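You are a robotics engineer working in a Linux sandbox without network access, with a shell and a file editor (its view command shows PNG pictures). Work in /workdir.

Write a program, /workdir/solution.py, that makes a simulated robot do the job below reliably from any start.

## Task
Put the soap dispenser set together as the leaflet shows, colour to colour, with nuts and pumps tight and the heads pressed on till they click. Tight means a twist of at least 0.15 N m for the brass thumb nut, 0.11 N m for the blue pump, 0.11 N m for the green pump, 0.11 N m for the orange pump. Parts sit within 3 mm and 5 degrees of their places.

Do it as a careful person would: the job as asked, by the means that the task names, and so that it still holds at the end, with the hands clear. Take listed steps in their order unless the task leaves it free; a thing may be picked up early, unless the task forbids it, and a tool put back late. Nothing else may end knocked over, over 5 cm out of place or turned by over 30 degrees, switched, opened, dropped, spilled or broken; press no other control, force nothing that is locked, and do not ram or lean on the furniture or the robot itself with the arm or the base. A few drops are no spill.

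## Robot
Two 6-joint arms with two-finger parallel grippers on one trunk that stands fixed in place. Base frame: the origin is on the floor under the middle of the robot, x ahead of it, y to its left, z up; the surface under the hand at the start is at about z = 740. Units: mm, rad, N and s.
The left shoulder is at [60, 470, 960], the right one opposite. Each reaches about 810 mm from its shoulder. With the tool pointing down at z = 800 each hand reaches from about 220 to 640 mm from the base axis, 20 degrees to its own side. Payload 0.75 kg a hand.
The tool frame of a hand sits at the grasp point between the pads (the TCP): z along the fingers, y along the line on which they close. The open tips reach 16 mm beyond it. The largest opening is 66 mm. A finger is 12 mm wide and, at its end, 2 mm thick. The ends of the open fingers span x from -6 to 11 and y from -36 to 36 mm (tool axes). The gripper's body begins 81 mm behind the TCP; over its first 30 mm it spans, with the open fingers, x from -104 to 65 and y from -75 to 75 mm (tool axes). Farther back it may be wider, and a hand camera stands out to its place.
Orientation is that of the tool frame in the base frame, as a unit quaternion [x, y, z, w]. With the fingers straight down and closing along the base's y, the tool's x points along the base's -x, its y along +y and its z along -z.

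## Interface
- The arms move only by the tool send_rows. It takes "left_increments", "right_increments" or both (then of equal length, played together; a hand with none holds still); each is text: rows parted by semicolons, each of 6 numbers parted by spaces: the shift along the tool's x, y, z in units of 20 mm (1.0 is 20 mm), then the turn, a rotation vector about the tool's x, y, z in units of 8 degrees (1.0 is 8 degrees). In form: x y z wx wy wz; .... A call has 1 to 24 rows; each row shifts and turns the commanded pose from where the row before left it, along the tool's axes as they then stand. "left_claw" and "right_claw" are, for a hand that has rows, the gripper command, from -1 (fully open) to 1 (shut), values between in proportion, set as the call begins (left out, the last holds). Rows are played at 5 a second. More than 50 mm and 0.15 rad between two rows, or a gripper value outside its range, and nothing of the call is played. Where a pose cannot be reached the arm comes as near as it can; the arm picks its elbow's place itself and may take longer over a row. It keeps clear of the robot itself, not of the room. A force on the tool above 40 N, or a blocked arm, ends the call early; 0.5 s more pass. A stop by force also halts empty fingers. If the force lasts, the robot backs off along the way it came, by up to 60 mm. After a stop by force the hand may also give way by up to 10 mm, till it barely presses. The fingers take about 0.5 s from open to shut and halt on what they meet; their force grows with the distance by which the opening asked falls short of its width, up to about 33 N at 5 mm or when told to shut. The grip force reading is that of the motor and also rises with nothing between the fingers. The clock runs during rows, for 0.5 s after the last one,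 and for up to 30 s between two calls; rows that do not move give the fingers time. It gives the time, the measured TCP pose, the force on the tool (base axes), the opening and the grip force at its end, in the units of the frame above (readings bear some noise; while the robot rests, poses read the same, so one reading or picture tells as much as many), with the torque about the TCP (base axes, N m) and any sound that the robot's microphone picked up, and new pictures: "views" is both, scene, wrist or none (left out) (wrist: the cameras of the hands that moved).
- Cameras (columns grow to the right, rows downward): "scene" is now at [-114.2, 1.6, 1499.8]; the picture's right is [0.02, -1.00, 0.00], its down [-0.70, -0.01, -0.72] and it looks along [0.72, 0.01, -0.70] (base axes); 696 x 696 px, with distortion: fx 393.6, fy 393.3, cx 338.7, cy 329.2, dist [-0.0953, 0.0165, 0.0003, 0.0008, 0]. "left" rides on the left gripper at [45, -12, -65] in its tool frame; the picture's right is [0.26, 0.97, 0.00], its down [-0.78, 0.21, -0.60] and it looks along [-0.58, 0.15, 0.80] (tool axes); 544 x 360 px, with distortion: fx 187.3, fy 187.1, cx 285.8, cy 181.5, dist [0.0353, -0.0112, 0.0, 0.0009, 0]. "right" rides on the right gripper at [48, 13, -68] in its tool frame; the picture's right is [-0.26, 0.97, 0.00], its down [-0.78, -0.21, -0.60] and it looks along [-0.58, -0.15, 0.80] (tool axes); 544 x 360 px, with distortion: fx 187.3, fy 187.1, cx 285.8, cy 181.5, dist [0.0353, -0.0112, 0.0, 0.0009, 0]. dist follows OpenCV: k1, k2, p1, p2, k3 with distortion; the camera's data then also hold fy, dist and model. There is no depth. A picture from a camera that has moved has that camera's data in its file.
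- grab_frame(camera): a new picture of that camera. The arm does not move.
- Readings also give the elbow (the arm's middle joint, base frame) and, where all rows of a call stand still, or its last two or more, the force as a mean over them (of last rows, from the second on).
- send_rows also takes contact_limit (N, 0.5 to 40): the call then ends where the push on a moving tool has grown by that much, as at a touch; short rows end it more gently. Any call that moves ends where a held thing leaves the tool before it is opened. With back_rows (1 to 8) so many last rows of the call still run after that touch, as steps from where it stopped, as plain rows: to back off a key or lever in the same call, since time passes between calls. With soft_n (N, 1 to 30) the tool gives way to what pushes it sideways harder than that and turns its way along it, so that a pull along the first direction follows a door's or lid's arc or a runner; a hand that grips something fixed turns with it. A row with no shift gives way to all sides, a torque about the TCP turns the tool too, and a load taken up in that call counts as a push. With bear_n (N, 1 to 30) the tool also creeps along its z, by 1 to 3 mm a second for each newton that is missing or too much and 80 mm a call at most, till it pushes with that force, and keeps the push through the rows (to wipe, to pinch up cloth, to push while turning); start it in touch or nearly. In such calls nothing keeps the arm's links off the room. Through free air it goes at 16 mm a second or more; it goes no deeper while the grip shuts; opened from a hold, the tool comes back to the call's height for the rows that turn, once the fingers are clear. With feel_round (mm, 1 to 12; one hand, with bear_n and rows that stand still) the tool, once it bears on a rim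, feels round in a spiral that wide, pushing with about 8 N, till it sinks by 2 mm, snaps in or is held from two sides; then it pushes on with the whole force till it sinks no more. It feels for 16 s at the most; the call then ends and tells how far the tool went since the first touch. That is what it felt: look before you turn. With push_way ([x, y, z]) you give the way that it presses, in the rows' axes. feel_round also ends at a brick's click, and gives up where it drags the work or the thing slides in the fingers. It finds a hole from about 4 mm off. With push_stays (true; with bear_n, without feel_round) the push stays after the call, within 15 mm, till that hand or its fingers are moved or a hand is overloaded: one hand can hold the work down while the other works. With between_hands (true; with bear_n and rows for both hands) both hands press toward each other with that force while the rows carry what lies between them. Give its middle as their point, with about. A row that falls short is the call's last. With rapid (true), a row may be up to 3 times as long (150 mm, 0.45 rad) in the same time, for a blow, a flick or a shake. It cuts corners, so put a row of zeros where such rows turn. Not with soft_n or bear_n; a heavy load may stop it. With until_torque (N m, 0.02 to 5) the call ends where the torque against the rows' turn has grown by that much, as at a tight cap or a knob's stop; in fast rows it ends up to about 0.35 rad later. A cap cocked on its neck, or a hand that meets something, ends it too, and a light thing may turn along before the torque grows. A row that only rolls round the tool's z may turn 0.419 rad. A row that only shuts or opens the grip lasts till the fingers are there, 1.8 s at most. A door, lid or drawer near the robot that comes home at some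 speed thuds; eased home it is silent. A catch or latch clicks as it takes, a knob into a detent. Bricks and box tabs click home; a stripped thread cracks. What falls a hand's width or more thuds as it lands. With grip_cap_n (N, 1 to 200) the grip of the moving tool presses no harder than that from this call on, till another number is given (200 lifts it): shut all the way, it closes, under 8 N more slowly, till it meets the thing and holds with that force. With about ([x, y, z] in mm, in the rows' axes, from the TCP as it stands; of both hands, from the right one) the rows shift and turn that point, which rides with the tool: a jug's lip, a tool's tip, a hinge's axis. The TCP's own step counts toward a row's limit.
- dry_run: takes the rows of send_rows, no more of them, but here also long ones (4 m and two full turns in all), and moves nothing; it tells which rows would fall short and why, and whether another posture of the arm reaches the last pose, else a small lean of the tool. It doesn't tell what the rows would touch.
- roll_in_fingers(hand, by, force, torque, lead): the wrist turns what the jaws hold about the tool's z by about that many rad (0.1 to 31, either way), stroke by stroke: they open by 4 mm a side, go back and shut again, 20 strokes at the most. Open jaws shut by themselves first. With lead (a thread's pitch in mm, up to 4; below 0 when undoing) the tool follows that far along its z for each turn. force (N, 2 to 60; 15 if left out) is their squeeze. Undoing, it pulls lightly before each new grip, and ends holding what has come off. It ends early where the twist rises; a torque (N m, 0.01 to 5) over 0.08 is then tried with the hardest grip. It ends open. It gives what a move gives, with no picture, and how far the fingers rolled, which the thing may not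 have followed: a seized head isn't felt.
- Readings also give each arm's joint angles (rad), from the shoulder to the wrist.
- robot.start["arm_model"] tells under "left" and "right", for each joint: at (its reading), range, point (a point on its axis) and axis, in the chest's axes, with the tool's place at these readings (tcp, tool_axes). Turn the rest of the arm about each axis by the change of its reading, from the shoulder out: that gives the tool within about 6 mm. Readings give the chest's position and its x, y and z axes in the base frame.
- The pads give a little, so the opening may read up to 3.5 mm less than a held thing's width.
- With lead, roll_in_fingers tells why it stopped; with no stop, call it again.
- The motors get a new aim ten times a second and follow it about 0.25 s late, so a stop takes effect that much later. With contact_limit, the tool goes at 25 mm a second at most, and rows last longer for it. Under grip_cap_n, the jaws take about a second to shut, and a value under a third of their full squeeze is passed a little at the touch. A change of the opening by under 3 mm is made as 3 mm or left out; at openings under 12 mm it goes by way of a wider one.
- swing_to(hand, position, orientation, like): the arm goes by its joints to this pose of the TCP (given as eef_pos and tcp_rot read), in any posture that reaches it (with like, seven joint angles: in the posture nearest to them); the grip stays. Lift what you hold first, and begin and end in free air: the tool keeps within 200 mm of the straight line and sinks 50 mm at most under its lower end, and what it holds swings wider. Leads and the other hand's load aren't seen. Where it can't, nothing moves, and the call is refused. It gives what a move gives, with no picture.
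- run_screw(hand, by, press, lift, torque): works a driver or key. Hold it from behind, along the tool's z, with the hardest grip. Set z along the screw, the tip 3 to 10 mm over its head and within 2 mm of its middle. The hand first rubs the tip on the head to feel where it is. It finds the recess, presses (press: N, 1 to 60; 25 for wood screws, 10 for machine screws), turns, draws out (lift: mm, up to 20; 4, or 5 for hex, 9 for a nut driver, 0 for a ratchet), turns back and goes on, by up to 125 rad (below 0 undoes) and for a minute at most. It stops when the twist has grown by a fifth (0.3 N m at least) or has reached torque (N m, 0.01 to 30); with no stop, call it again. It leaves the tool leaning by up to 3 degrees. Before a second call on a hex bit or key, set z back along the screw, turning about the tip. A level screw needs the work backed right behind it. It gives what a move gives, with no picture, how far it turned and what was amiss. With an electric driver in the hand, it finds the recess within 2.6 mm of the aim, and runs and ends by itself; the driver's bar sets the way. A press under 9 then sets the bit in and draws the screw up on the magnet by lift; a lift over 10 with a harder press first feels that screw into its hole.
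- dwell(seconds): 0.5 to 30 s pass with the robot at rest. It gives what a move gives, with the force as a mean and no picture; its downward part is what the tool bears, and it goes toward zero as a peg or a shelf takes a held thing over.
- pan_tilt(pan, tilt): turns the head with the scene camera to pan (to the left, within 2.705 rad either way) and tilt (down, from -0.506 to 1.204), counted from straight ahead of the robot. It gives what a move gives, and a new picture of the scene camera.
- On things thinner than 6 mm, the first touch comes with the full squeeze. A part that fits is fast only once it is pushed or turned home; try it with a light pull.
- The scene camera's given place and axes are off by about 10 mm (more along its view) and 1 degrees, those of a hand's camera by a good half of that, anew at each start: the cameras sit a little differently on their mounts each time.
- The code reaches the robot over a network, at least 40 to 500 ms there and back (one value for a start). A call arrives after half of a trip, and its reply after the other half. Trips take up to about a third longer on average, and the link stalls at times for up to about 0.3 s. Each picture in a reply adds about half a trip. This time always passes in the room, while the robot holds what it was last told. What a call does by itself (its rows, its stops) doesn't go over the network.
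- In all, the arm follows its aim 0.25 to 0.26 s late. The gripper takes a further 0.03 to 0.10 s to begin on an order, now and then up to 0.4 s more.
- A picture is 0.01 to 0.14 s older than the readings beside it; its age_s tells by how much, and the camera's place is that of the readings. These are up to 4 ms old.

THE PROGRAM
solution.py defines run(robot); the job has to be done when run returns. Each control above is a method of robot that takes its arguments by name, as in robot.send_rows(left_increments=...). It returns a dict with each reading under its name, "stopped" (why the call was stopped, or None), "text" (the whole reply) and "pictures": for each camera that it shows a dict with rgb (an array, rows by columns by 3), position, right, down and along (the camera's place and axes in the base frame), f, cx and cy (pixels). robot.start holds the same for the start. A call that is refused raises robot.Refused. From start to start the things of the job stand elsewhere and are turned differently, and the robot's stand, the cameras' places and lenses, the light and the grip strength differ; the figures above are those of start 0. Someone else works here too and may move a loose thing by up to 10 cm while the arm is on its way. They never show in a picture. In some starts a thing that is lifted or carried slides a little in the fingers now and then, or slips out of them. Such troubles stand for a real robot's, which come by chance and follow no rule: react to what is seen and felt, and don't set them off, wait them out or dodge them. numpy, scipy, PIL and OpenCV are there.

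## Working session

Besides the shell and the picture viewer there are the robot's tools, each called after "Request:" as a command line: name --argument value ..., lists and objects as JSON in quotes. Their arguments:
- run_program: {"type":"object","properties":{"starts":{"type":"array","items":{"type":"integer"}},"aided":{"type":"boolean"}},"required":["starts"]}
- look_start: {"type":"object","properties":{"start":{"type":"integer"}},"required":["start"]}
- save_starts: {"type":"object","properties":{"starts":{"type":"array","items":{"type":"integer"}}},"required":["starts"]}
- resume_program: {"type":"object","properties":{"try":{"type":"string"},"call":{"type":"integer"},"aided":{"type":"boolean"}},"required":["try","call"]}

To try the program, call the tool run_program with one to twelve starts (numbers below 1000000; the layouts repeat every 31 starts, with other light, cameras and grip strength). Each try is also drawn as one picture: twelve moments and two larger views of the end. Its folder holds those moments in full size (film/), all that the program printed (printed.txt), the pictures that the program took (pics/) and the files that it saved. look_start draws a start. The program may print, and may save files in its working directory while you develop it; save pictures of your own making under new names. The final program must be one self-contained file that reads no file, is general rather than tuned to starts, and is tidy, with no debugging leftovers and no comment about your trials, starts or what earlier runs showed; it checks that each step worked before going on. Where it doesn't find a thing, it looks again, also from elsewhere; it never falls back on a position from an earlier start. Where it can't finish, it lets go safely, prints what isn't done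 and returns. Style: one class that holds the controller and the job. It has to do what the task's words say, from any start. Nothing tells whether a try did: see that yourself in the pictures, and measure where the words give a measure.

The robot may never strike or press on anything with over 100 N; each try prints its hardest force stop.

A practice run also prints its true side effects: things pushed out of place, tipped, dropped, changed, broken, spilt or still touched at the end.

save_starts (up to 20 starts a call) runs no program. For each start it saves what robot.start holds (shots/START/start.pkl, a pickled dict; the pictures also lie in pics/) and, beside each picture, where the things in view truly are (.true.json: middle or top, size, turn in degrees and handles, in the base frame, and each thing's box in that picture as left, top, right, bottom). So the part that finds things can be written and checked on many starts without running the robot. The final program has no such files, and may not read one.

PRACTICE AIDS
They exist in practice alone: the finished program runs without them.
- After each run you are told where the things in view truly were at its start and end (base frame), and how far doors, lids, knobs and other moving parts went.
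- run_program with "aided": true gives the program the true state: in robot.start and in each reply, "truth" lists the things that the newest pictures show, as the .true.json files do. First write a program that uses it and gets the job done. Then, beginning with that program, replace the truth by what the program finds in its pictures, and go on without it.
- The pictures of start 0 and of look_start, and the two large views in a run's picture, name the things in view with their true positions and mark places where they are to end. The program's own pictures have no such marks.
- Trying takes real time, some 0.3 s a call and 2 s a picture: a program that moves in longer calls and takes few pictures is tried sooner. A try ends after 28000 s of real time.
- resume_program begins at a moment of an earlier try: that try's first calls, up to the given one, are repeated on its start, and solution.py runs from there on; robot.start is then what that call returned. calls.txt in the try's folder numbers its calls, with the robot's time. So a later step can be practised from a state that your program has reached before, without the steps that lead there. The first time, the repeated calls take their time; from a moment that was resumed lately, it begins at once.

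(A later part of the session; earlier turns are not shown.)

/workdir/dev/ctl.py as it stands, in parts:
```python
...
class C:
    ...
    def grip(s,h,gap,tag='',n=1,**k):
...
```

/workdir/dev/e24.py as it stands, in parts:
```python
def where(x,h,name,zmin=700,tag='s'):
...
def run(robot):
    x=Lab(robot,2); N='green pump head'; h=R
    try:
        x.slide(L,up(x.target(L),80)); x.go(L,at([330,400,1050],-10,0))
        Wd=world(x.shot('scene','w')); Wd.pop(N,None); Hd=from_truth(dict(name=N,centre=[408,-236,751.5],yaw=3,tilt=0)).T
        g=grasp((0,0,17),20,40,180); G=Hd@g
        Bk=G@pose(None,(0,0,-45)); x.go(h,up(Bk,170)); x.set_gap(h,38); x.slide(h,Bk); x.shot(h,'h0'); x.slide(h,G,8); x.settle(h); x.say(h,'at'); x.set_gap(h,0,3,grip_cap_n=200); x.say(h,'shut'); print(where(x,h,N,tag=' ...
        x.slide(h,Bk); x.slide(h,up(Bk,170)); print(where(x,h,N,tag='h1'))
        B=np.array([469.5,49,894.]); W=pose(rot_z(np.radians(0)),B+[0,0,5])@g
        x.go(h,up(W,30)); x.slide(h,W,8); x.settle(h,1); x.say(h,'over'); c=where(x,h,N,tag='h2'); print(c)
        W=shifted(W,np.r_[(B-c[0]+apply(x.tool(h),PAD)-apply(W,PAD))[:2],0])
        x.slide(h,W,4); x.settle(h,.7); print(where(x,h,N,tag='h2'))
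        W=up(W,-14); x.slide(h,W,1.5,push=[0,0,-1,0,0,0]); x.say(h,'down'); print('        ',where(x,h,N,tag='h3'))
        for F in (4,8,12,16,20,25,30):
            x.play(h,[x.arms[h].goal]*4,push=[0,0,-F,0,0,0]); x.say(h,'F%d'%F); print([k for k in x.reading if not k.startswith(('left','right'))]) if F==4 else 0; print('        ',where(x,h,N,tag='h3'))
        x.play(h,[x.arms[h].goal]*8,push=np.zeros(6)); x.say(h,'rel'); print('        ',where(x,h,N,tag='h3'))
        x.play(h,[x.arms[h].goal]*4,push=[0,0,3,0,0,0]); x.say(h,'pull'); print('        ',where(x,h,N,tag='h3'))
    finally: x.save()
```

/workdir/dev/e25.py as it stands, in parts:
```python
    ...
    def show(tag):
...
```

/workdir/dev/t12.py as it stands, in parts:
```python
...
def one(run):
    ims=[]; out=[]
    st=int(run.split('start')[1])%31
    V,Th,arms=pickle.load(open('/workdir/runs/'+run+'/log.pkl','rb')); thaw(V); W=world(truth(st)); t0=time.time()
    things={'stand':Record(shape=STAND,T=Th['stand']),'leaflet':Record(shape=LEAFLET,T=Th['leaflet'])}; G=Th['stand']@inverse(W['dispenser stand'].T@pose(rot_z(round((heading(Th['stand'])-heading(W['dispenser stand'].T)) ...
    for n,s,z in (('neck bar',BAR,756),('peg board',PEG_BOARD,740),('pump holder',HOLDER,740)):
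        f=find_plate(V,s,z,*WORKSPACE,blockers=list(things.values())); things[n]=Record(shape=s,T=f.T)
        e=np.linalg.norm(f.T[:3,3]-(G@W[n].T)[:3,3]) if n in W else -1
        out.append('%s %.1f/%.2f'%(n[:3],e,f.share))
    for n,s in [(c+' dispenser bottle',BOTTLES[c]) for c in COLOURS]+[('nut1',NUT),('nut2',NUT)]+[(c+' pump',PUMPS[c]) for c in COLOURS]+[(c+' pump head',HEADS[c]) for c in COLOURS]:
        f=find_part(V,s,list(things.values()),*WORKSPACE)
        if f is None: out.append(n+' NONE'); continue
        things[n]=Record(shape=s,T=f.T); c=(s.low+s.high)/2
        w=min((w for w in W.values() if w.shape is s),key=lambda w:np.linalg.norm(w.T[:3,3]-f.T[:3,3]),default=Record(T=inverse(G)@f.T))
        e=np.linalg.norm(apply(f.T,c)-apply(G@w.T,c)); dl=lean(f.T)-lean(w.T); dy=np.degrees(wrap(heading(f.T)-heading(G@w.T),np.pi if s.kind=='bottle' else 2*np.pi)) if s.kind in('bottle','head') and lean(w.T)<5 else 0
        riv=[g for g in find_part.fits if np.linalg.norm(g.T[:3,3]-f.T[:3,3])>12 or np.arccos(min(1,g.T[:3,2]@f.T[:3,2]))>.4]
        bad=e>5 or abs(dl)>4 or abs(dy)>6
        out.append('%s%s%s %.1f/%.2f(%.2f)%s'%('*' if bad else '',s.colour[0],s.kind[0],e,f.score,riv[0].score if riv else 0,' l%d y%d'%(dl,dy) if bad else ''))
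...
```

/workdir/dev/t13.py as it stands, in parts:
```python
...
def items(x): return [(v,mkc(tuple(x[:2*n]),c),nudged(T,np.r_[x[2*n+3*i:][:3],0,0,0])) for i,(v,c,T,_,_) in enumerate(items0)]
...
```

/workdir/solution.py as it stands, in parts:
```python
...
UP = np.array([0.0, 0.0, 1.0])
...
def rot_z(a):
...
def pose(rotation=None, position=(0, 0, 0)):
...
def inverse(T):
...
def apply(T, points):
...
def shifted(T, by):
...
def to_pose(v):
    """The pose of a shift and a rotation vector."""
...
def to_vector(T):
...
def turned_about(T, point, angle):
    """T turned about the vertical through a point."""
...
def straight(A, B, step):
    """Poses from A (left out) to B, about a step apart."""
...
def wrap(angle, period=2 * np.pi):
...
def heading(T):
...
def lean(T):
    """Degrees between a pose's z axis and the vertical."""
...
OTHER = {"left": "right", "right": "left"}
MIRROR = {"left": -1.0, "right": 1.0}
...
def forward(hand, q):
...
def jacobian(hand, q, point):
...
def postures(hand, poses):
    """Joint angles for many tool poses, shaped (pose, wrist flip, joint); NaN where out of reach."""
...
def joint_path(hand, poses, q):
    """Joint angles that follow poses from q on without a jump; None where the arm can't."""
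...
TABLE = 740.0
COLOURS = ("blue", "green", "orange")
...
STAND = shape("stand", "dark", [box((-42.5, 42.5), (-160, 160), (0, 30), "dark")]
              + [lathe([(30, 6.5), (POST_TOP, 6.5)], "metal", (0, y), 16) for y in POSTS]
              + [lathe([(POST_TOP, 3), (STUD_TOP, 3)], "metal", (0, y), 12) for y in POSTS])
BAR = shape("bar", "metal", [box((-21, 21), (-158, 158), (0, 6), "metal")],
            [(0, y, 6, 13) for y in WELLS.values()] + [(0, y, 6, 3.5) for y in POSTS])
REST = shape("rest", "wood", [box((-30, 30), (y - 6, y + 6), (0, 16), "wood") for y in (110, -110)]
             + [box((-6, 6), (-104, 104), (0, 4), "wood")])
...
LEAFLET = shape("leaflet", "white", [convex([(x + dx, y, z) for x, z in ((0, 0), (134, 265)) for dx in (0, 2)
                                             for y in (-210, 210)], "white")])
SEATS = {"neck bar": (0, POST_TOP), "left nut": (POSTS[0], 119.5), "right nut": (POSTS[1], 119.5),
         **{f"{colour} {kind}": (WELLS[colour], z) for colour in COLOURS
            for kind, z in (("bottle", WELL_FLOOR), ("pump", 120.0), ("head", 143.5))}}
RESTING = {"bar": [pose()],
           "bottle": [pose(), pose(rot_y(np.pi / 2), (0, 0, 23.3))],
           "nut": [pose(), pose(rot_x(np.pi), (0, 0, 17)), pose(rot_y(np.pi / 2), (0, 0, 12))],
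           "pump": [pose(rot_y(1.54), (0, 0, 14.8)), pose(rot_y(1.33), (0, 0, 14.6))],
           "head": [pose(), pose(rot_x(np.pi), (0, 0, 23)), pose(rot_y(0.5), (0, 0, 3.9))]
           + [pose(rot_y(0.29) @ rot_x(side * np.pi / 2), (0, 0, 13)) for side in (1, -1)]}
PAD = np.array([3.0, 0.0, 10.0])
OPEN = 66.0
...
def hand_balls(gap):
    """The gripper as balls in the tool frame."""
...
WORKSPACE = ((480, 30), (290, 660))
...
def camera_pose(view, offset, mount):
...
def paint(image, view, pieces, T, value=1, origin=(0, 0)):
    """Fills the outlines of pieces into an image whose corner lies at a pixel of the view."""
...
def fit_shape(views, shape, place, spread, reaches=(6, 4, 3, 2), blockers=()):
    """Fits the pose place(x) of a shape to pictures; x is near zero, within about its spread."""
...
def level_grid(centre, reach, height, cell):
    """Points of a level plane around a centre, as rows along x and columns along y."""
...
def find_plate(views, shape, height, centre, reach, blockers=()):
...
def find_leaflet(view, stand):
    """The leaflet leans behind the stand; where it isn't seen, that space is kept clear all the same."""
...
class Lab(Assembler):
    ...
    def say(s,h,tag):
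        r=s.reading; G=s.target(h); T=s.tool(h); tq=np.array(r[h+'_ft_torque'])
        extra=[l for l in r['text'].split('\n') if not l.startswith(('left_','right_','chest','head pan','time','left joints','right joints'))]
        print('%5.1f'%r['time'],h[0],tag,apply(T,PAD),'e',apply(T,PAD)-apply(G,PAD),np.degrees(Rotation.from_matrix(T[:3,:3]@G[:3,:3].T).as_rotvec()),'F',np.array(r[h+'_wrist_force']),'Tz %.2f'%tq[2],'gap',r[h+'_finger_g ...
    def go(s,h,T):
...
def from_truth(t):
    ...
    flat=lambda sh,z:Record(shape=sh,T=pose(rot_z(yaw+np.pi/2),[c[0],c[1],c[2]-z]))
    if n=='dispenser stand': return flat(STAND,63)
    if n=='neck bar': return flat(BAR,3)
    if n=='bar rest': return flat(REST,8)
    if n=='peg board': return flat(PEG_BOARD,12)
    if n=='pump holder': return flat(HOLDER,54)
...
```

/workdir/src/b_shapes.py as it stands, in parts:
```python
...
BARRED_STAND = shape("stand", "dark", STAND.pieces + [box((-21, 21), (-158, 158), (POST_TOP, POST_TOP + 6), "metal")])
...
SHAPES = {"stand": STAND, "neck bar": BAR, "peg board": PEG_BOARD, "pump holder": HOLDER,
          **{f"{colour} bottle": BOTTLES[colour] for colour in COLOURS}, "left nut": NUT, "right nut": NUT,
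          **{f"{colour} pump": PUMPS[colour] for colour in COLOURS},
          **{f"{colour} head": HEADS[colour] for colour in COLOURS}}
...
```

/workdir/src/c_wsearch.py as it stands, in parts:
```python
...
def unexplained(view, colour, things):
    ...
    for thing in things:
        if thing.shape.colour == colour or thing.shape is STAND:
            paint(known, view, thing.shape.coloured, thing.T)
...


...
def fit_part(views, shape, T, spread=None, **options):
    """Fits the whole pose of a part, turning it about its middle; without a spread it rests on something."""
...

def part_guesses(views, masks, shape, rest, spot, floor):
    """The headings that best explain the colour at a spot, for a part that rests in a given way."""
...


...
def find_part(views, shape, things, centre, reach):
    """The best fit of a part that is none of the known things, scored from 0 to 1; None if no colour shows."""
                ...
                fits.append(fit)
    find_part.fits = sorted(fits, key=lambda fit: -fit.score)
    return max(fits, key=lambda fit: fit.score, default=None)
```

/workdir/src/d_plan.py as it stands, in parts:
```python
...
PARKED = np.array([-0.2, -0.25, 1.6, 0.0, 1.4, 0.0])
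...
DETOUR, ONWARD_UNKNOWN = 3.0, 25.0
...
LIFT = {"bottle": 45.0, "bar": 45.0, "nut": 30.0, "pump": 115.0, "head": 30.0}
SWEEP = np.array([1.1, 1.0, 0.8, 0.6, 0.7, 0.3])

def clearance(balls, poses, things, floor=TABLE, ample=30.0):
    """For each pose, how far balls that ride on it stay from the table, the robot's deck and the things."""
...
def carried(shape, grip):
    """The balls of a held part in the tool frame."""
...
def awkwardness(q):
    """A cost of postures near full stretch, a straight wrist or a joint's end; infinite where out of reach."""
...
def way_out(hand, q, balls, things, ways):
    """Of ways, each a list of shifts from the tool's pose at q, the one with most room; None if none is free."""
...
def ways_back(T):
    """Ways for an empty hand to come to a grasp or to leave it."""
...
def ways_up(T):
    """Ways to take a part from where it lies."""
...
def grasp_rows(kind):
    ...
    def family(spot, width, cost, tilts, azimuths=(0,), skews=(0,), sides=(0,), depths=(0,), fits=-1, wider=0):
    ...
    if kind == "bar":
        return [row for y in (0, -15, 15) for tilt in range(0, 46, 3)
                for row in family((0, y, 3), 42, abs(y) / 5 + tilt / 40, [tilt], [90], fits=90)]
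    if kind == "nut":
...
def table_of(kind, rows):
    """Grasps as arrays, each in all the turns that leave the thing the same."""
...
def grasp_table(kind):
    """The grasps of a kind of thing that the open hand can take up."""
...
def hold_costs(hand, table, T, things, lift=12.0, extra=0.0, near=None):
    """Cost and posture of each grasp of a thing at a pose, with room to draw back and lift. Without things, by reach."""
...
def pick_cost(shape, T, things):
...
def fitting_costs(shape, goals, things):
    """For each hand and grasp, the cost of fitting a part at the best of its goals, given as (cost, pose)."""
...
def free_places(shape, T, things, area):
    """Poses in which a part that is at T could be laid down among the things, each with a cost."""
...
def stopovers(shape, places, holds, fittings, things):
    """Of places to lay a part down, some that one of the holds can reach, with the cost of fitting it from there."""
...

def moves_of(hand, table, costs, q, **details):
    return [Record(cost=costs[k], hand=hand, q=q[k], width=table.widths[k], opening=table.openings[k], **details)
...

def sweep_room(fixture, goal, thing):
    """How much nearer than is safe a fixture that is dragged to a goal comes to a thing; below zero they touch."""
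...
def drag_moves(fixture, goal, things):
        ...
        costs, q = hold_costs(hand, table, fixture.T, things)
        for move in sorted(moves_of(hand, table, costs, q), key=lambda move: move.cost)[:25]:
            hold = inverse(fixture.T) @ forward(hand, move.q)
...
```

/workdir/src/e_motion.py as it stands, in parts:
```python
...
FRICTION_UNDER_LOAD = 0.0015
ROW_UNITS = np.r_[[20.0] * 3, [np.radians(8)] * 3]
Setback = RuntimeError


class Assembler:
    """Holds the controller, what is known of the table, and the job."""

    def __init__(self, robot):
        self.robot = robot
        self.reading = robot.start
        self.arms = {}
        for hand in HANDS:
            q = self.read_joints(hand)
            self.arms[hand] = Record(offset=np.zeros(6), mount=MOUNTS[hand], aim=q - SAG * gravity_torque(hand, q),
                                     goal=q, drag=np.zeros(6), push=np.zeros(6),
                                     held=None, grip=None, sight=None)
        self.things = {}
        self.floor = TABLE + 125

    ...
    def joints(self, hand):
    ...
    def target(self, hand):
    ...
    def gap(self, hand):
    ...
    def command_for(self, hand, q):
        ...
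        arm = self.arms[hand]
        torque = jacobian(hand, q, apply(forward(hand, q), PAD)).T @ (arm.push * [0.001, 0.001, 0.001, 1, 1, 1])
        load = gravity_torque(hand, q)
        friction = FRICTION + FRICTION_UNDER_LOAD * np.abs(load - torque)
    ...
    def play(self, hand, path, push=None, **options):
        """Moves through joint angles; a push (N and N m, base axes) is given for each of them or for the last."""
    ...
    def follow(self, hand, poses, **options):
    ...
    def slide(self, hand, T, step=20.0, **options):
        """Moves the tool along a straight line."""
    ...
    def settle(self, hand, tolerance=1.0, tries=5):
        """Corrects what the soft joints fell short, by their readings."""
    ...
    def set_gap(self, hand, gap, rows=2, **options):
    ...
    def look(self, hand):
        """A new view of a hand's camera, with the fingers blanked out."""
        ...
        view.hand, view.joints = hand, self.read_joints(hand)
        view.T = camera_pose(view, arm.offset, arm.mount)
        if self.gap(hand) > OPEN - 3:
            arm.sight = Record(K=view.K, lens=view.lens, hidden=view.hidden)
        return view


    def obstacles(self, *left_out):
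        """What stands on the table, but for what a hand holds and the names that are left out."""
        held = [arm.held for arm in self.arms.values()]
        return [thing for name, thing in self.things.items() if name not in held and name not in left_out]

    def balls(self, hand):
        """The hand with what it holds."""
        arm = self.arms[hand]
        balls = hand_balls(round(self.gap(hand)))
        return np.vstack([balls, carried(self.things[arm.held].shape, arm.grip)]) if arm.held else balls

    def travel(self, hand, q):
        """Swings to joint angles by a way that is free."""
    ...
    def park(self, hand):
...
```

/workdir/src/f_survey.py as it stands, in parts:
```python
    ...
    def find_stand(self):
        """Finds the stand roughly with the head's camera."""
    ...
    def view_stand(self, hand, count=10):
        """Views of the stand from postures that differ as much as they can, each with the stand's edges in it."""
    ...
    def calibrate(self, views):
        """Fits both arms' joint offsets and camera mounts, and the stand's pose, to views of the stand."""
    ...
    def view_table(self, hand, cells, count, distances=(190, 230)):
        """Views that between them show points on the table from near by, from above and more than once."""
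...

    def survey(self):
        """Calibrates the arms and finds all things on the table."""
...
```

```bash
cd /workdir && python - <<'EOF'
import re
def sub(path, old, new, count=1):
    s=open(path).read(); assert old in s, (path, old); open(path,'w').write(s.replace(old,new,count))
# vision tidy
sub('src/c_wsearch.py','thing.shape is STAND','thing.shape.kind == "stand"')
sub('src/c_wsearch.py','    find_part.fits = sorted(fits, key=lambda fit: -fit.score)\n','')
sub('src/c_wsearch.py','''def part_guesses(''','''def fit_grip(view, shape, tool, grip, blockers):
    """Fits the pose of a held part in the tool frame; it may have turned or slid since it had that grip."""
    def fit_from(guess):
        start = inverse(pose(None, PAD)) @ grip
        return fit_shape([view], shape, lambda x: tool @ pose(None, PAD) @ to_pose(x + guess) @ start,
                         (2.5, 1.5, 2.5, 0.04, 0.08, 0.04), (8, 5, 3, 2), blockers)

    fit = fit_from(np.zeros(6))
    if fit.share < 0.6:
        guesses = [way * size for way in np.diag([5, 0, 5, 0.2, 0.2, 0.2]) if way.any() for size in (1, -1, 2, -2)]
        fit = max([fit] + [fit_from(guess) for guess in guesses], key=lambda other: other.share + 0.05 * (other is fit))
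    return fit


def part_guesses(''')
# planner
s=open('src/d_plan.py').read()
a=s.index('def moves_of'); b=s.index('def sweep_room')
s=s[:a]+'''def moves_of(hand, table, costs, q, T):
    return [Record(cost=costs[k], hand=hand, q=q[k], T=T, width=table.widths[k], opening=table.openings[k],
                   fits=np.isfinite(table.fitting[k])) for k in np.flatnonzero(np.isfinite(costs))]


def pick_moves(shape, T, goals, things, later, area):
    """Ways to take a part toward its goals. With later things given, it is only to be set aside for that time."""
    table = grasp_table(shape.kind)
    picks = {hand: hold_costs(hand, table, T, things) for hand in HANDS}
    fittings = fitting_costs(shape, goals, later or things)
    moves = [move for hand, (costs, q) in picks.items() if not later
             for move in moves_of(hand, table, costs + fittings[hand], q, T)]
    holds = []
    for hand, (costs, _) in picks.items():
        costs = costs + table.costs
        if np.isfinite(costs).any():
            holds.append((hand, table, np.where(costs < np.sort(costs)[:120][-1] + 1e-6, costs, np.inf)))
    if holds and shape is not BAR and not any(move.cost < DETOUR + 3 for move in moves):
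        stops = stopovers(shape, free_places(shape, T, things + (later or []), area), holds, fittings, later or things)
        for hand, _, extra in holds if stops else ():
            costs = np.min([cost + hold_costs(hand, table, place, things, 40, extra)[0] for cost, place in stops], 0)
            moves += moves_of(hand, table, DETOUR + costs, picks[hand][1], T)
    return moves


def put_moves(hand, hold, goals, things, lift, extra=0.0):
    """Ways to bring a part that is in a hold to one of its goals."""
    moves = []
    for cost, T in goals:
        costs, q = hold_costs(hand, hold, T, things, lift, cost + extra)
        moves += moves_of(hand, hold, costs, q, forward(hand, q[0]) @ inverse(hold.poses[0, 0]))
    return moves


def turn_moves(shape, T, angles, things):
    """Ways to turn an upright part in one stroke, by as much as can be of one of some angles."""
    table = grasp_table(shape.kind)
    rows = np.flatnonzero(np.isfinite(table.fitting) & (table.widths == TURNED_WIDTH[shape.kind]))
    rows, spins = (index.ravel() for index in np.meshgrid(rows, np.arange(0, table.poses.shape[1], 2)))
    grasps = table.poses[rows, spins]
    slant = table.costs[rows] + 1.5 / np.maximum(-grasps[:, 2, 2], 0.01) ** 2
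    moves = []
    for hand, angle in ((hand, angle) for hand in HANDS for angle in angles):
        turns = np.linspace(0, angle, int(abs(angle) / 0.17) + 2)
        tools = T @ np.array([pose(rot_z(turn)) for turn in turns])[:, None] @ grasps
        q = postures(hand, tools.reshape(-1, 4, 4)).reshape(len(turns), -1, 2, 6)
        costs = awkwardness(q)
        steps = np.cumprod((costs < 5) & (np.abs(np.diff(q, axis=0, prepend=q[:1])).max(-1) < 0.45), 0).sum(0)
        worst = np.take_along_axis(np.maximum.accumulate(costs), np.maximum(steps - 1, 0)[None], 0)[0]
        rough = slant[:, None] + 0.6 * worst + 2.5 * np.abs(angle - turns[steps - 1]) / max(abs(angles[0]) / 4, 0.6)
        rough[steps < 2] = np.inf
        for k, flip in zip(*np.unravel_index(np.argsort(rough, None)[:60], rough.shape)):
            room = clearance(hand_balls(table.openings[rows[k]]), tools[:steps[k, flip], k], things) if steps[k, flip] else []
            free = int(np.cumprod(np.array(room) > 4).sum())
            if free > 1:
                short = abs(turns[steps[k, flip] - 1] - turns[free - 1]) / max(abs(angles[0]) / 4, 0.6)
                moves.append(Record(cost=rough[k, flip] + 2.5 * short + 10 / room[:free].min(), hand=hand, T=T,
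                                    q=q[0, k, flip], width=table.widths[rows[k]], opening=table.openings[rows[k]],
                                    fits=True, angle=turns[free - 1]))
    return moves


def first_free(moves, shape, things, lifted=True):
    """The best of the moves whose grasp can be got at and, if it is to be lifted, left again with the thing."""
    for move in sorted(moves, key=lambda move: move.cost)[:150]:
        tool = forward(move.hand, move.q)
        move.grasp = inverse(move.T) @ tool
        move.entry = way_out(move.hand, move.q, hand_balls(move.opening), things + [Record(shape=shape, T=move.T)],
                             ways_back(tool))
        if move.entry and lifted:
            laden = np.vstack([hand_balls(move.width), carried(shape, inverse(move.grasp))])
            move.lift = way_out(move.hand, move.q, laden, things, ways_up(tool))
        if move.entry and (not lifted or move.lift):
            return move
    return None


'''+s[b:]
s=s.replace('moves_of(hand, table, costs, q), key','moves_of(hand, table, costs, q, fixture.T), key')
s=s.replace('SWEEP = np','TURNED_WIDTH = {"nut": 24, "pump": 30, "head": 26}\nSWEEP = np')
s=s.replace('''        return [row for y in (0, -15, 15) for tilt in range(0, 46, 3)
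                for row in family((0, y, 3), 42, abs(y) / 5 + tilt / 40, [tilt], [90], fits=90)]''','''        return [row for y in (0, -15, 15) for tilt in range(0, 46, 3)
                for row in family((0, y, 3), 42, abs(y) / 5 + tilt / 40, [tilt], [90], depths=(0, -5.5), fits=90)]''')
open('src/d_plan.py','w').write(s)

# motion
p='src/e_motion.py'
sub(p,'''ROW_UNITS = np.r_[[20.0] * 3, [np.radians(8)] * 3]
Setback = RuntimeError
''','''ROW_UNITS = np.r_[[20.0] * 3, [np.radians(8)] * 3]
BAR_WEIGHT, FULL_GRIP = 2.8, 200
NO_PUSH = np.zeros(6)
ORDER = ([f"{colour} bottle" for colour in COLOURS[::-1]] + ["neck bar", "left nut", "right nut"]
         + [f"{colour} {kind}" for kind in ("pump", "head") for colour in COLOURS])

# Heights above its seat at which a part hovers, is stirred and has surely entered, for each mouth that it passes.
MOUTHS = {"bottle": [(27, 15, 8)], "bar": [(29, 13.5, 6.5)], "nut": [(10, 1.5, 3)],
          "pump": [(114, 102, 95), (15, 5, 5)], "head": [(10, 1.5, 3)]}
# How widely a part is stirred: a radius and a turn.
STIRS = {"bottle": (2.0, 0.04), "bar": (1.2, 0.008), "nut": (1.0, 0), "pump": (1.8, 0), "head": (1.6, 0)}
# A thread's travel and pitch, the grips (N) that run it down and tighten it, and the twist (N m) to reach.
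THREADS = {"nut": Record(travel=6.5, pitch=1.0, light=8, firm=15, tight=0.23),
           "pump": Record(travel=4.4, pitch=3.0, light=8, firm=13, tight=0.18)}
BOTTLE_PLAY = np.radians(6.0)
SNAP_TRAVEL = 6.0
Setback = RuntimeError
''')
sub(p,'''                                     held=None, grip=None, sight=None)
        self.things = {}
''','''                                     held=None, grip=None, hold=None, sight=None)
        self.things, self.homes, self.area = {}, {}, None
        self.fitted, self.done, self.lost = [], [], set()
''')
sub(p,'''        torque = jacobian(hand, q, apply(forward(hand, q), PAD)).T @ (arm.push * [0.001, 0.001, 0.001, 1, 1, 1])
''','''        wrench = arm.push + np.r_[0, 0, BAR_WEIGHT * (arm.held == "neck bar"), 0, 0, 0]
        torque = jacobian(hand, q, apply(forward(hand, q), PAD)).T @ (wrench * [0.001, 0.001, 0.001, 1, 1, 1])
''')
sub(p,'''        view.T = camera_pose(view, arm.offset, arm.mount)
        if self.gap(hand) > OPEN - 3:
            arm.sight = Record(K=view.K, lens=view.lens, hidden=view.hidden)
        return view

''','''        view.T = camera_pose(view, arm.offset, arm.mount)
        if self.gap(hand) > OPEN - 3:
            arm.sight = Record(K=view.K, lens=view.lens, hidden=view.hidden)
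        if arm.held:
            self.measure_grip(hand, view)
        return view

    def measure_grip(self, hand, view):
        """Finds the held part in the fingers, and blanks it out of the view."""
        arm, tool = self.arms[hand], self.tool(hand)
        thing = self.things[arm.held]
        fit = fit_grip(view, thing.shape, tool, arm.grip, self.obstacles())
        if fit.share < 0.25 or self.gap(hand) < max(arm.hold.widths[0] - 8, 0.8):
            raise Setback(f"the {arm.held} isn't in the fingers")
        thing.T, arm.grip = fit.T, inverse(tool) @ fit.T
        view.hidden = view.hidden | cv2.dilate(paint(np.zeros_like(view.hidden), view, thing.shape.pieces, fit.T),
                                               np.ones((7, 7), np.uint8))
''')
s=open('src/f_survey.py').read()
a=s.index('    def survey(self)')
s=s[:a]+'''    def view_area(self, centre, reach, count):
        """Views of a stretch of the table, each hand taking its own side."""
        cells = level_grid(centre, reach, TABLE + 12, 40).reshape(-1, 3)
        views = []
        for hand in HANDS:
            side = cells[MIRROR[hand] * cells[:, 1] < 30]
            if len(side) > len(cells) / 4:
                self.park(OTHER[hand])
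                self.set_gap(hand, OPEN)
                views += self.view_table(hand, side, count)
        return views

    def place(self, name, T):
        """Notes where a thing is; what is fitted to the stand goes with it."""
        motion = T @ inverse(self.things[name].T)
        for other in [name] + (self.fitted if name == "stand" else []):
            self.things[other].T = motion @ self.things[other].T

    def locate(self, name, views, centre, reach):
        """Finds a thing in views of a stretch of the table; False if it doesn't show."""
        shape, others = SHAPES[name], self.obstacles(name, *self.lost)
        if shape.kind in RESTING and shape is not BAR:
            fit = find_part(views, shape, others, centre, reach)
            found = fit is not None and fit.score > 0.3
        else:
            heights = (TABLE + REST.high[2], TABLE) if shape is BAR else (TABLE,)
            fit = max((find_plate(views, shape, height, centre, reach, others) for height in heights),
                      key=lambda fit: fit.share)
            found = fit.share > 0.35
        if found:
            self.things.setdefault(name, Record(shape=shape, T=fit.T))
            self.place(name, fit.T)
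            self.lost.discard(name)
        return found

    def search(self, name):
        """Looks for a thing where it was last seen, and then all over the table."""
        areas = [(*WORKSPACE, 11), (WORKSPACE[0], np.add(WORKSPACE[1], 40), 14)]
        if name in self.things:
            thing = self.things[name]
            areas.insert(0, (apply(thing.T, thing.shape.middle)[:2], (130, 130), 5))
        views = []
        self.floor = TABLE + SHAPES[name].high[2]
        for centre, reach, count in areas:
            views += self.view_area(centre, reach, count)
            if views and self.locate(name, views, centre, reach):
                self.floor = TABLE
                return
        raise Setback(f"the {name} is not to be found")

    def survey(self):
        """Calibrates the arms and finds all things on the table."""
        for hand in HANDS:
            self.set_gap(hand, OPEN)
            self.park(hand)
        self.find_stand()
        views = []
        for hand in HANDS:
            self.park(OTHER[hand])
            views += self.view_stand(hand)
        if self.calibrate(views) < 0.4:
            raise Setback("the arms and the stand don't agree")
        views += self.view_area(*WORKSPACE, 11)
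        self.things["leaflet"].T = find_leaflet(views, self.things["stand"].T)
        for name in [name for name in list(SHAPES)[1:] if not self.locate(name, views, *WORKSPACE)]:
            self.search(name)
        self.things["rest"] = Record(shape=REST, T=shifted(self.things["neck bar"].T, -REST.high[2] * UP))
        self.things["left nut"], self.things["right nut"] = sorted(
            (self.things["left nut"], self.things["right nut"]), key=lambda nut: -nut.T[1, 3])
        self.homes = {name: thing.T for name, thing in self.things.items()}
        self.area = ConvexHull([apply(thing.T, thing.shape.middle)[:2] for thing in self.obstacles("leaflet")]).equations
        self.floor = TABLE

'''
open('src/f_survey.py','w').write(s)
EOF
cat > src/g_handling.py <<'EOF'
    # ---- taking things up and putting them down

    def refit(self, name, views, spread=None):
        """Fits a thing anew to views from near by; False if it isn't seen where it was thought to be."""
        thing = self.things[name]
        if spread is None and (thing.shape.kind not in RESTING or thing.shape is BAR):
            spread = (4, 4, 0.8, 0.002, 0.002, 0.02)
        fit = fit_part(views, thing.shape, thing.T, spread, reaches=(9, 6, 4, 3, 2),
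                       blockers=self.obstacles(name, *self.lost))
        if fit.share > 0.35:
            self.place(name, fit.T)
        return fit.share > 0.35

    def sight(self, name, views):
        """Refits a thing that has to be there, and first the stand if it is fitted to that."""
        if name in self.fitted:
            self.sight("stand", views)
        if not self.refit(name, views, (1.5, 1.5, 2, 0.01, 0.01, 0.1) if name in self.fitted else None):
            self.lost.add(name)
            raise Setback(f"the {name} isn't where it was")

    def withdraw(self, hand):
        """Draws the hand, with what it holds, out into the open."""
        arm, T = self.arms[hand], self.target(hand)
        ways = ways_up(T) if arm.held else ways_back(T)
        way = way_out(hand, arm.goal, self.balls(hand), self.obstacles(), ways)
        for stop in way.stops if way else [shifted(T, ways[0][0])]:
            self.slide(hand, stop, 10)

    def reach_for(self, name, move):
        """Brings the open hand round a thing, correcting by sight."""
        hand, thing = move.hand, self.things[name]
        self.park(OTHER[hand])
        self.set_gap(hand, move.opening)
        self.travel(hand, move.entry.q)
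        views = [self.look(hand)]
        self.sight(name, views)
        for stop in move.entry.stops[-2::-1]:
            self.slide(hand, thing.T @ inverse(move.T) @ stop, 10)
            views.append(self.look(hand))
            self.sight(name, views)
        for other, neighbour in self.things.items():
            near = np.linalg.norm(apply(neighbour.T, neighbour.shape.corners) - thing.T[:3, 3], axis=1).min() < 110
            if near and other not in (name, "leaflet", *self.fitted) and name not in self.fitted:
                self.refit(other, views)
        way = straight(self.target(hand), thing.T @ move.grasp, 8)
        if clearance(hand_balls(move.opening), np.array(way), self.obstacles()).min() < 0.3:
            raise Setback(f"there is no room to take the {name} that way")
        self.follow(hand, way)
        self.settle(hand, 1.2, 3)

    def take(self, name, move):
        """Grips a thing and measures how it sits in the fingers."""
        hand, arm, thing = move.hand, self.arms[move.hand], self.things[name]
        self.reach_for(name, move)
        self.set_gap(hand, 0, grip_cap_n=FULL_GRIP)
        arm.held, arm.grip = name, inverse(self.tool(hand)) @ thing.T
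        arm.grip[1, 3] -= apply(arm.grip, apply(move.grasp, PAD))[1]
        arm.hold = Record(widths=[move.width], opening=move.opening, fits=move.fits)
        return self.look(hand)

    def pick_up(self, name, move):
        self.take(name, move)
        self.withdraw(move.hand)
        self.look(move.hand)

    def let_go(self, hand):
        """Takes the strain off the arm and opens the fingers."""
        arm = self.arms[hand]
        self.things[arm.held].T, arm.held = self.tool(hand) @ arm.grip, None
        self.play(hand, [self.joints(hand)] * 2, push=NO_PUSH)
        self.set_gap(hand, arm.hold.opening)

    def hold_table(self, hand):
        """The grip that a hand has, as a table of grasps."""
        arm = self.arms[hand]
        row = Record(pose=inverse(arm.grip), width=arm.hold.widths[0], opening=arm.hold.opening, cost=0, fits=arm.hold.fits)
        return table_of(self.things[arm.held].shape.kind, [row])

    def stopover(self, hand, later=None):
        """The best way to lay the held part down, to be taken up anew or later on."""
        name = self.arms[hand].held
        thing, things, hold = self.things[name], self.obstacles(), self.hold_table(hand)
        places = [(0, self.homes[name])] if thing.shape is BAR else free_places(thing.shape, thing.T, things + (later or []), self.area)
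        fittings = fitting_costs(thing.shape, self.goals(name), later or things)
        stops = stopovers(thing.shape, places, [(hand, hold, 0)], fittings, later or things)
        return first_free(put_moves(hand, hold, stops, things, 40, DETOUR), thing.shape, things)

    def lay_down(self, move):
        hand, arm = move.hand, self.arms[move.hand]
        name = arm.held
        self.travel(hand, move.lift.q)
        self.look(hand)
        for stop in move.lift.stops[-2::-1]:
            self.slide(hand, stop, 10)
        tool = move.T @ inverse(arm.grip)
        lowest = apply(move.T, self.things[name].shape.corners)[:, 2].min()
        self.slide(hand, shifted(tool, (max(lowest, TABLE) - lowest - 1.5) * UP), 6)
        self.let_go(hand)
        self.withdraw(hand)
        self.things[name].T = move.T
        self.sight(name, [self.look(hand)])

    # ---- fitting the parts

    def support_of(self, name):
        colour, kind = name.split()
        return {"pump": colour + " bottle", "head": colour + " pump"}.get(kind, "stand")

    def seat_of(self, name):
        """Where a part sits before it is tightened or pressed; pumps and heads go by what bears them."""
        seat = self.things["stand"].T @ pose(None, (0, *SEATS[name]))
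        support = self.support_of(name)
        if support in self.fitted:
            bearer = self.things[support]
            seat[:2, 3] = apply(bearer.T, (0, 0, bearer.shape.high[2]))[:2]
        return seat

    def goals(self, name):
        """The poses in which a part may be seated, each with a cost. A head can be turned to the front afterwards."""
        seat = self.seat_of(name)
        if SHAPES[name].kind != "head":
            return [(0, seat)]
        return [(abs(turn) / 120, seat @ pose(rot_z(np.radians(180 + turn)))) for turn in range(-180, 180, 30)]

    def fitting(self, hand):
        """The best way to bring the held part down onto its seat."""
        name = self.arms[hand].held
        hold, lift = self.hold_table(hand), LIFT[SHAPES[name].kind]
        for move in sorted(put_moves(hand, hold, self.goals(name), self.obstacles(), lift, hold.fitting), key=lambda move: move.cost):
            tool = forward(hand, move.q)
            move.rise = joint_path(hand, straight(tool, shifted(tool, (lift + 10) * UP), 15), move.q)
            if move.rise:
                return move
        return None

    def peck(self, hand, goal, hover, stirred, entered, radius, turn):
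        """Lifts the tool, lowers it toward a goal, stirs, and lowers it on."""
        start, above = self.target(hand), shifted(goal, hover * UP)
        stops = [start, shifted(start, max(above[2, 3] - start[2, 3], 0) * UP), above, shifted(goal, stirred * UP)]
        poses = [T for a, b, step in zip(stops, stops[1:], (6, 8, 3)) for T in straight(a, b, step)]
        for a in np.arange(1, 9) * np.pi / 4:
            stir = radius * min(a / 1.5, 1) * np.array([np.cos(a), np.sin(a), 0])
            poses.append(shifted(turned_about(stops[-1], apply(goal, PAD), turn * np.sin(2 * a)), stir))
        self.follow(hand, poses + straight(stops[-1], shifted(goal, min(entered - 3, stirred) * UP), 3))

    def seat(self, name, move):
        """Sets the held part on its counterpart by sight, and feels for the mouth where it is caught."""
        hand, arm, kind = move.hand, self.arms[move.hand], SHAPES[name].kind
        spin = inverse(self.seat_of(name)) @ move.T
        spin = pose(rot_z(heading(spin)))

        def goal():
            return self.seat_of(name) @ spin @ inverse(arm.grip)

        def miss():
            return (self.tool(hand) @ arm.grip)[:3, 3] - self.seat_of(name)[:3, 3]

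        self.travel(hand, move.rise[-1])
        views = [self.look(hand)]
        self.sight(self.support_of(name), views)
        for hover, stirred, entered in MOUTHS[kind]:
            for count in range(15):
                if count % 3 == 0:
                    self.slide(hand, shifted(goal(), hover * UP), 8)
                    views = views[-2:] + [self.look(hand)]
                    self.sight(self.support_of(name), views)
                radius, turn = STIRS[kind]
                aside = 0.55 * radius * np.sqrt(count) * np.array([np.cos(2.4 * count), np.sin(2.4 * count), 0])
                self.peck(hand, shifted(goal(), aside), hover, stirred, entered, radius, turn)
                if miss()[2] < entered:
                    break
            else:
                self.slide(hand, shifted(self.target(hand), (LIFT[kind] - miss()[2]) * UP), 8)
                raise Setback(f"the {name} doesn't go in")
        for _ in range(3):
            self.slide(hand, shifted(goal(), miss() * [1, 1, 0] - 2.5 * UP), 4)
            if miss()[2] < 2:
                break
            self.peck(hand, self.target(hand), 0, 0, 3, *STIRS[kind])
        self.let_go(hand)
        self.fitted.append(name)
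        self.things[name].T = self.seat_of(name) @ spin
        self.withdraw(hand)
        self.check_seat(name, [self.look(hand)])

    def check_seat(self, name, views, sunk=0.0):
        """Makes sure by sight that a part sits upright in its place, or so much below it."""
        seen = self.refit("stand", views) and self.refit(name, views, (1, 1, 5, 0.03, 0.03, 0.1))
        off = self.things[name].T[:3, 3] - self.seat_of(name)[:3, 3] + sunk * UP
        if not seen or np.abs(off).max() > 3.5 or lean(self.things[name].T) > 5:
            self.fitted.remove(name)
            raise Setback(f"the {name} doesn't sit right")

    # ---- turning and pressing

    def swing_round(self, hand, axis, angle, **options):
        """Turns the tool about the vertical through a point, and rests a moment."""
        start = self.target(hand)
        turns = np.linspace(0, angle, int(abs(angle) / 0.14) + 2)[1:]
        return self.follow(hand, [turned_about(start, axis, turn) for turn in [*turns, angle, angle, angle]], **options)

    def twist(self, hand):
        """The torque against a clockwise turn, from the wrist's last joint alone, which has the least friction."""
        down = self.tool(hand)[:3, 2]
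        return np.dot(self.reading[hand + "_ft_torque"], down) / down[2]

    def tighten(self, name):
        """Runs a nut or pump down with a grip that slips, then tightens it in small steps till the twist is reached."""
        thing, thread = self.things[name], THREADS[SHAPES[name].kind]
        move = first_free(turn_moves(thing.shape, thing.T, [-4.7], self.obstacles(name)), thing.shape, self.obstacles(name), False)
        if move is None:
            raise Setback(f"no hand can turn the {name}")
        hand = move.hand
        self.reach_for(name, move)
        self.swing_round(hand, thing.T[:3, 3], move.angle)
        idle, snug, turned = self.twist(hand), False, 0.0
        whole = 2 * np.pi * thread.travel / thread.pitch
        while turned < 2 * whole + 3 * abs(move.angle):
            self.swing_round(hand, thing.T[:3, 3], -move.angle)
            self.centre_on(name, move, min(turned / whole, 1) * thread.travel)
            self.set_gap(hand, 0, grip_cap_n=thread.firm if snug else thread.light)
            steps = int(abs(move.angle) / 0.07) if snug else 1
            for _ in range(min(steps, 12)):
                self.swing_round(hand, thing.T[:3, 3], move.angle / steps, push=[0, 0, -2, 0, 0, 0])
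                turned += abs(move.angle) / steps
                if snug and self.twist(hand) - idle > thread.tight:
                    return self.finish_turning(name, move)
            snug = self.twist(hand) - idle > 0.1 or turned > 1.2 * whole
            self.set_gap(hand, move.opening)
            self.swing_round(hand, thing.T[:3, 3], move.angle * (1 - min(steps, 12) / steps), push=NO_PUSH)
        raise Setback(f"the {name} doesn't get tight")

    def centre_on(self, name, move, sunk):
        """Sets the open hand on a part's axis, a little toward where the stand began, so that it doesn't wander."""
        hand, thing = move.hand, self.things[name]
        self.sight(name, [self.look(hand)])
        thing.T = pose(move.T[:3, :3], np.r_[thing.T[:2, 3], self.seat_of(name)[2, 3] - sunk])
        home = apply(self.homes["stand"] @ inverse(self.things["stand"].T), thing.T[:3, 3]) - thing.T[:3, 3]
        self.slide(hand, shifted(thing.T @ move.grasp, np.clip(0.2 * home, -1.5, 1.5) * [1, 1, 0]), 5)

    def finish_turning(self, name, move):
        """Lets go of a tight part. A pump has turned its bottle to the end of its play, which is taken back."""
        hand, thing = move.hand, self.things[name]
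        back = BOTTLE_PLAY if thing.shape.kind == "pump" else 0
        self.swing_round(hand, thing.T[:3, 3], back + 0.015, push=NO_PUSH)
        self.set_gap(hand, move.opening)
        travel = THREADS[thing.shape.kind].travel
        thing.T[2, 3] = self.seat_of(name)[2, 3] - travel
        self.withdraw(hand)
        self.check_seat(name, [self.look(hand)], travel)

    def askew(self, name):
        """The turn that brings a head's spout to the front."""
        return wrap(heading(self.things["stand"].T) + np.pi - heading(self.things[name].T))

    def press_on(self, name):
        """Turns a head's spout to the front and presses the head down till it clicks."""
        thing = self.things[name]
        for _ in range(5):
            angle = self.askew(name)
            moves = turn_moves(thing.shape, thing.T, [angle, angle - 2 * np.pi * np.sign(angle)], self.obstacles(name))
            move = first_free(moves, thing.shape, self.obstacles(name), False)
            if move is None:
                raise Setback(f"no hand can turn the {name}")
            hand = move.hand
            self.take(name, move)
            self.swing_round(hand, thing.T[:3, 3], move.angle)
            for _ in range(3):
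                self.sight("stand", [self.look(hand)])
                if not np.radians(1.2) < abs(self.askew(name)) < np.radians(15):
                    break
                self.swing_round(hand, thing.T[:3, 3], self.askew(name))
            clicked = abs(self.askew(name)) < np.radians(2.5) and any(self.press(hand, force) for force in (23, 28, 33, 38))
            self.let_go(hand)
            self.withdraw(hand)
            self.check_seat(name, [self.look(hand)], SNAP_TRAVEL * clicked)
            if clicked:
                return
        raise Setback(f"the {name} doesn't click")

    def press(self, hand, force):
        """Presses straight down and eases off again in one move; True if that made a click."""
        pushes = np.outer([0.2, 0.4, 0.6, 0.7, 0.8, 0.9, 1, 1, 1, 0.8, 0.6, 0.4, 0.2, 0, 0], [0, 0, -force, 0, 0, 0])
        down = joint_path(hand, [shifted(self.tool(hand), -3 * UP)], self.arms[hand].goal)
        try:
            self.play(hand, down * len(pushes), push=pushes)
        except Setback as setback:
            print(setback)
        return "snap" in self.reading["text"]

EOF
cat > src/h_job.py <<'EOF'
    # ---- the job

    def holder_of(self, name):
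        return next((hand for hand, arm in self.arms.items() if arm.held == name), None)

    def best_pick(self, name, later=None):
        thing, things = self.things[name], self.obstacles(name)
        return first_free(pick_moves(thing.shape, thing.T, self.goals(name), things, later, self.area), thing.shape, things)

    def fetch(self, name, later=None):
        """Gets a part into a hand, unless it is in one."""
        for _ in range(4):
            if self.holder_of(name):
                return self.holder_of(name)
            move = self.best_pick(name, later)
            if move:
                self.pick_up(name, move)
            else:
                self.make_way(name)
        raise Setback(f"the {name} can't be got at")

    def make_way(self, name):
        raise Setback(f"the {name} can't be got at")

    def set_aside(self, name, later):
        move = self.stopover(self.fetch(name, later), later)
        if move is None:
            raise Setback(f"there is no place for the {name}")
        self.lay_down(move)

    def clear_space(self):
        """Moves parts that could not be got at any more once the bottles and the bar are in."""
        for name in ORDER[4:]:
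            thing = self.things[name]
            later = [Record(shape=other.shape, T=self.seat_of(key) if key in ORDER[:4] else other.T)
                     for key, other in self.things.items() if key != name]
            cost = pick_cost(thing.shape, thing.T, later)
            if np.isinf(cost) or cost > max(pick_cost(thing.shape, thing.T, self.obstacles(name)) + 3, 8):
                self.attempt(self.set_aside, name, later)

    def fit(self, name):
        """Seats a part, by way of the table where the first grip won't do, and makes it fast."""
        for _ in range(5):
            if name in self.fitted:
                break
            hand = self.fetch(name)
            direct = self.fitting(hand)
            detour = None if direct and direct.cost < DETOUR + 5 else self.stopover(hand)
            if direct and (detour is None or direct.cost < detour.cost):
                self.seat(name, direct)
            elif detour:
                self.lay_down(detour)
        if name not in self.fitted:
            raise Setback(f"the {name} can't be brought to its place")
        kind = SHAPES[name].kind
        if kind in THREADS:
            self.tighten(name)
        elif kind == "head":
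            self.press_on(name)
        self.done.append(name)

    def recover(self):
        """After a setback: lets go of what isn't held any more, draws back, and looks for what has got away."""
        for hand, arm in self.arms.items():
            if np.abs(arm.goal - PARKED).max() > 0.05:
                self.withdraw(hand)
        for name in list(self.lost):
            self.search(name)

    def attempt(self, step, *arguments):
        """Runs a step, and after a setback again."""
        for count in range(6):
            try:
                if count:
                    self.recover()
                return step(*arguments)
            except Setback as setback:
                print(setback)
        raise Setback("that went wrong too often")

    def work(self):
        self.attempt(self.survey)
        self.clear_space()
        for name in ORDER:
            self.attempt(self.fit, name)
        for hand in HANDS:
            self.park(hand)
EOF
cat > dev/trace.py <<'EOF'

import pickle, time, traceback, base64, zlib
np.set_printoptions(suppress=True,linewidth=200,precision=1)
STATE=globals().get('STATE'); STOP=globals().get('STOP'); TRIES=globals().get('TRIES',1); SHOTS=globals().get('SHOTS',())
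SHN={id(v):k for k,v in {**SHAPES,'leaflet':LEAFLET,'rest':REST,'barred':BARRED_STAND}.items()}
SHI={**SHAPES,'leaflet':LEAFLET,'rest':REST,'barred':BARRED_STAND}
LOG=[]; CTX=['']; FITS=[]
def tname(n):
    c,k=(n.split()+[''])[:2]
    return {'bottle':c+' dispenser bottle','nut':'brass thumb nut','head':c+' pump head'}.get(k,{'stand':'dispenser stand','rest':'bar rest'}.get(n,n))
def wrapfit(f,tag):
    def g(views,shape,*a,**k):
        fit=f(views,shape,*a,**k)
        if CTX[0]: FITS.append((tag,fit.share,fit.doubt))
        if CTX[0] and ('all' in SHOTS or shape.kind in SHOTS or (fit.share<.4 and CTX[0]!='near')):
            v=views if tag=='grip' else views[-1]; c=Record(**vars(v)); c.layers={}; c.match=None; c.rgb=v.rgb.clip(0,255).round().astype('uint8')
            LOG.append(dict(tag=tag,ctx=CTX[0],view=c,shape=SHN[id(shape)],T=fit.T,share=fit.share,args=[x for x in a if isinstance(x,np.ndarray)],time=CTX[1]))
        return fit
    return g
fit_grip=wrapfit(fit_grip,'grip'); _fit_part=fit_part
class Stop(Exception): pass
class Dev(Assembler):
    def __init__(s,robot):
        super().__init__(robot); s.truth=[]; s.t0=time.time(); s.depth=0; s.calls=0
        if STATE:
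            d=pickle.loads(zlib.decompress(base64.b64decode(STATE)))
            for t in d['things'].values(): t.shape=SHI[t.shape]
            vars(s).update(d)
    def p(s,*a): print('%4.0f'%s.reading['time'],' '*s.depth+str(a[0]),*a[1:],flush=True)
    def note(s,r):
        if r.get('truth'): s.truth=r['truth']
        if 'time' in r:
            ex=[l for l in r['text'].split('\n') if ('leant' in l or 'heard' in l or 'touch' in l)]
            if ex: print('     !',*ex)
        return super().note(r)
    def true(s,name,near=None):
        c=[t for t in s.truth if t['name']==tname(name)]
        if not c: return None
        near=s.things[name].T[:3,3] if near is None else near
        return min(c,key=lambda t:np.linalg.norm(np.array(t['centre'])-near))
    def err(s,name):
        t=s.true(name)
        if t is None: return '?'
        th=s.things[name]; sh=STAND if th.shape.kind=='stand' else th.shape
        return '%s l%.0f/%s'%(apply(th.T,(sh.low+sh.high)/2)-t['centre'],lean(th.T),t['tilt'])
    def rel(s,name):
        t,st=s.true(name),s.true('stand')
        if t is None or st is None: return '?'
        R=rot_z(np.radians(st['yaw']+90)); return '%s yaw %s tilt %s stand %s %s'%(R.T@(np.array(t['centre'])-st['centre'])+[0,-SEATS[name][0],63],t['yaw']-st['yaw'],t['tilt'],st['centre'][:2],st['yaw'])
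    def checkpoint(s,tag):
        d={k:v for k,v in vars(s).items() if k not in('robot','reading','truth','t0','depth','calls')}
        d['things']={k:Record(**{**vars(t),'shape':SHN[id(t.shape)]}) for k,t in s.things.items()}
        pickle.dump(d,open('state_%07.1f_%s.pkl'%(s.reading['time'],tag.replace(' ','_')),'wb'))
    def measure_grip(s,hand,view):
        CTX[:]=['grip',s.reading['time']]; a=s.arms[hand]; g=a.grip; n=a.held
        try: super().measure_grip(hand,view)
        finally:
            CTX[0]=''; d=to_vector(pose(None,-PAD)@a.grip@inverse(g)@pose(None,PAD))
            s.p('grip %.2f gap %.1f'%(FITS[-1][1],s.gap(hand)),'d',d[:3],np.degrees(d[3:]).round(),'err',s.err(n))
    def refit(s,name,views,*a,**k):
        global fit_part
        CTX[:]=['near' if name!=getattr(s,'subject','') and name!='stand' else 'refit',s.reading['time']]; fit_part=wrapfit(_fit_part,'part'); T=s.things[name].T
        try: ok=super().refit(name,views,*a,**k)
        finally: CTX[0]=''; fit_part=_fit_part
        if not getattr(s,'quiet',0) or not ok: s.p('refit',name,'%.2f'%FITS[-1][1],'d',s.things[name].T[:3,3]-T[:3,3],'err',s.err(name))
        return ok
    def peck(s,hand,goal,*a):
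        super().peck(hand,goal,*a); n=s.arms[hand].held
        s.p('peck',(s.tool(hand)@s.arms[hand].grip)[:3,3]-s.seat_of(n)[:3,3])
    def swing_round(s,hand,axis,angle,**o):
        r=super().swing_round(hand,axis,angle,**o)
        if angle<0: s.p('turn %.0f twist %.2f gap %.1f/%.0f'%(np.degrees(angle),s.twist(hand),s.gap(hand),s.reading[hand+'_finger_force']),apply(s.tool(hand),PAD)-apply(s.target(hand),PAD),s.rel(s.subject))
        return r
    def attempt(s,step,*a):
        tag=step.__name__+' '+(a[0] if a and isinstance(a[0],str) else '')
        if s.things: s.checkpoint(tag)
        if STOP and STOP in tag: raise Stop
        if TRIES==1: return step(*a)
        return super().attempt(step,*a)
    def survey(s):
        if not s.homes: super().survey()
    def clear_space(s):
        if not s.fitted: super().clear_space()
    def fit(s,name):
        if name not in s.done: super().fit(name); s.p('DONE',name,s.rel(name),'real %.0f'%(time.time()-s.t0))
def mv(m): return '%s c%.0f w%d tilt%.0f e%.2f%s'%(m.hand,m.cost,m.width,180-lean(forward(m.hand,m.q)),m.q[2],' turn%.0f'%np.degrees(m.angle) if hasattr(m,'angle') else '')
def traced(name):
    f=getattr(Dev,name)
    def g(s,*a,**k):
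        s.p(name.upper(),*[x if isinstance(x,(str,int)) else mv(x) for x in a if isinstance(x,(str,int)) or hasattr(x,'cost')]); s.depth+=1
        if a and isinstance(a[0],str) and a[0] in s.things: s.subject=a[0]
        q=getattr(s,'quiet',0); s.quiet=name=='tighten'
        try: return f(s,*a,**k)
        finally: s.depth-=1; s.quiet=q
    g.__name__=name; setattr(Dev,name,g)
for n in ('reach_for','seat','lay_down','tighten','press_on','search','make_way','recover','check_seat','press','drag'):
    if hasattr(Dev,n): traced(n)
def run(robot):
    x=Dev(robot)
    try: x.work()
    except Stop: pass
    except Exception: print(''.join(traceback.format_exc().splitlines(True)[-9:]))
    finally:
        x.checkpoint('end'); pickle.dump(LOG[-150:],open('log.pkl','wb'))
EOF
cat > mk.py <<'EOF'
#!/usr/bin/env python3
"""mk.py [KEY=val ...] [from=RUN:tagpart] : builds the traced solution.py;  mk.py final : the plain one"""
import sys,glob,base64,zlib,re
src=''.join(open(f).read() for f in sorted(glob.glob('/workdir/src/[a-y]_*.py')))
if sys.argv[1:]==['final']: open('/workdir/solution.py','w').write(src+open('/workdir/src/z_run.py').read()); sys.exit()
head='\n'; tail=''
for a in sys.argv[1:]:
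    k,v=a.split('=',1)
    if k=='from':
        run,tag=v.split(':'); d=glob.glob('/workdir/runs/'+run+'*')[0]; f=sorted(glob.glob(d+'/state_*'+tag+'*.pkl'))[0]; t=float(f.split('state_')[1].split('_')[0])
        calls=[l.split() for l in open(d+'/calls.txt')]; n=[c[0] for c in calls if c[0].isdigit() and abs(float(c[1])-t)<.11]
        print('resume',d.split('/')[-1],'call',n,f.split('/')[-1]); head+='STATE=%r\n'%base64.b64encode(zlib.compress(open(f,'rb').read()))
    elif k=='with': tail+=open(v).read()
    else: head+='%s=%s\n'%(k,v)
open('/workdir/solution.py','w').write(src+head+open('/workdir/dev/trace.py').read()+tail)
EOF
chmod +x mk.py; ./mk.py STOP="'left nut'" SHOTS="('all',)" && python -c "exec(open('solution.py').read())"
```

```text
(no output)
```

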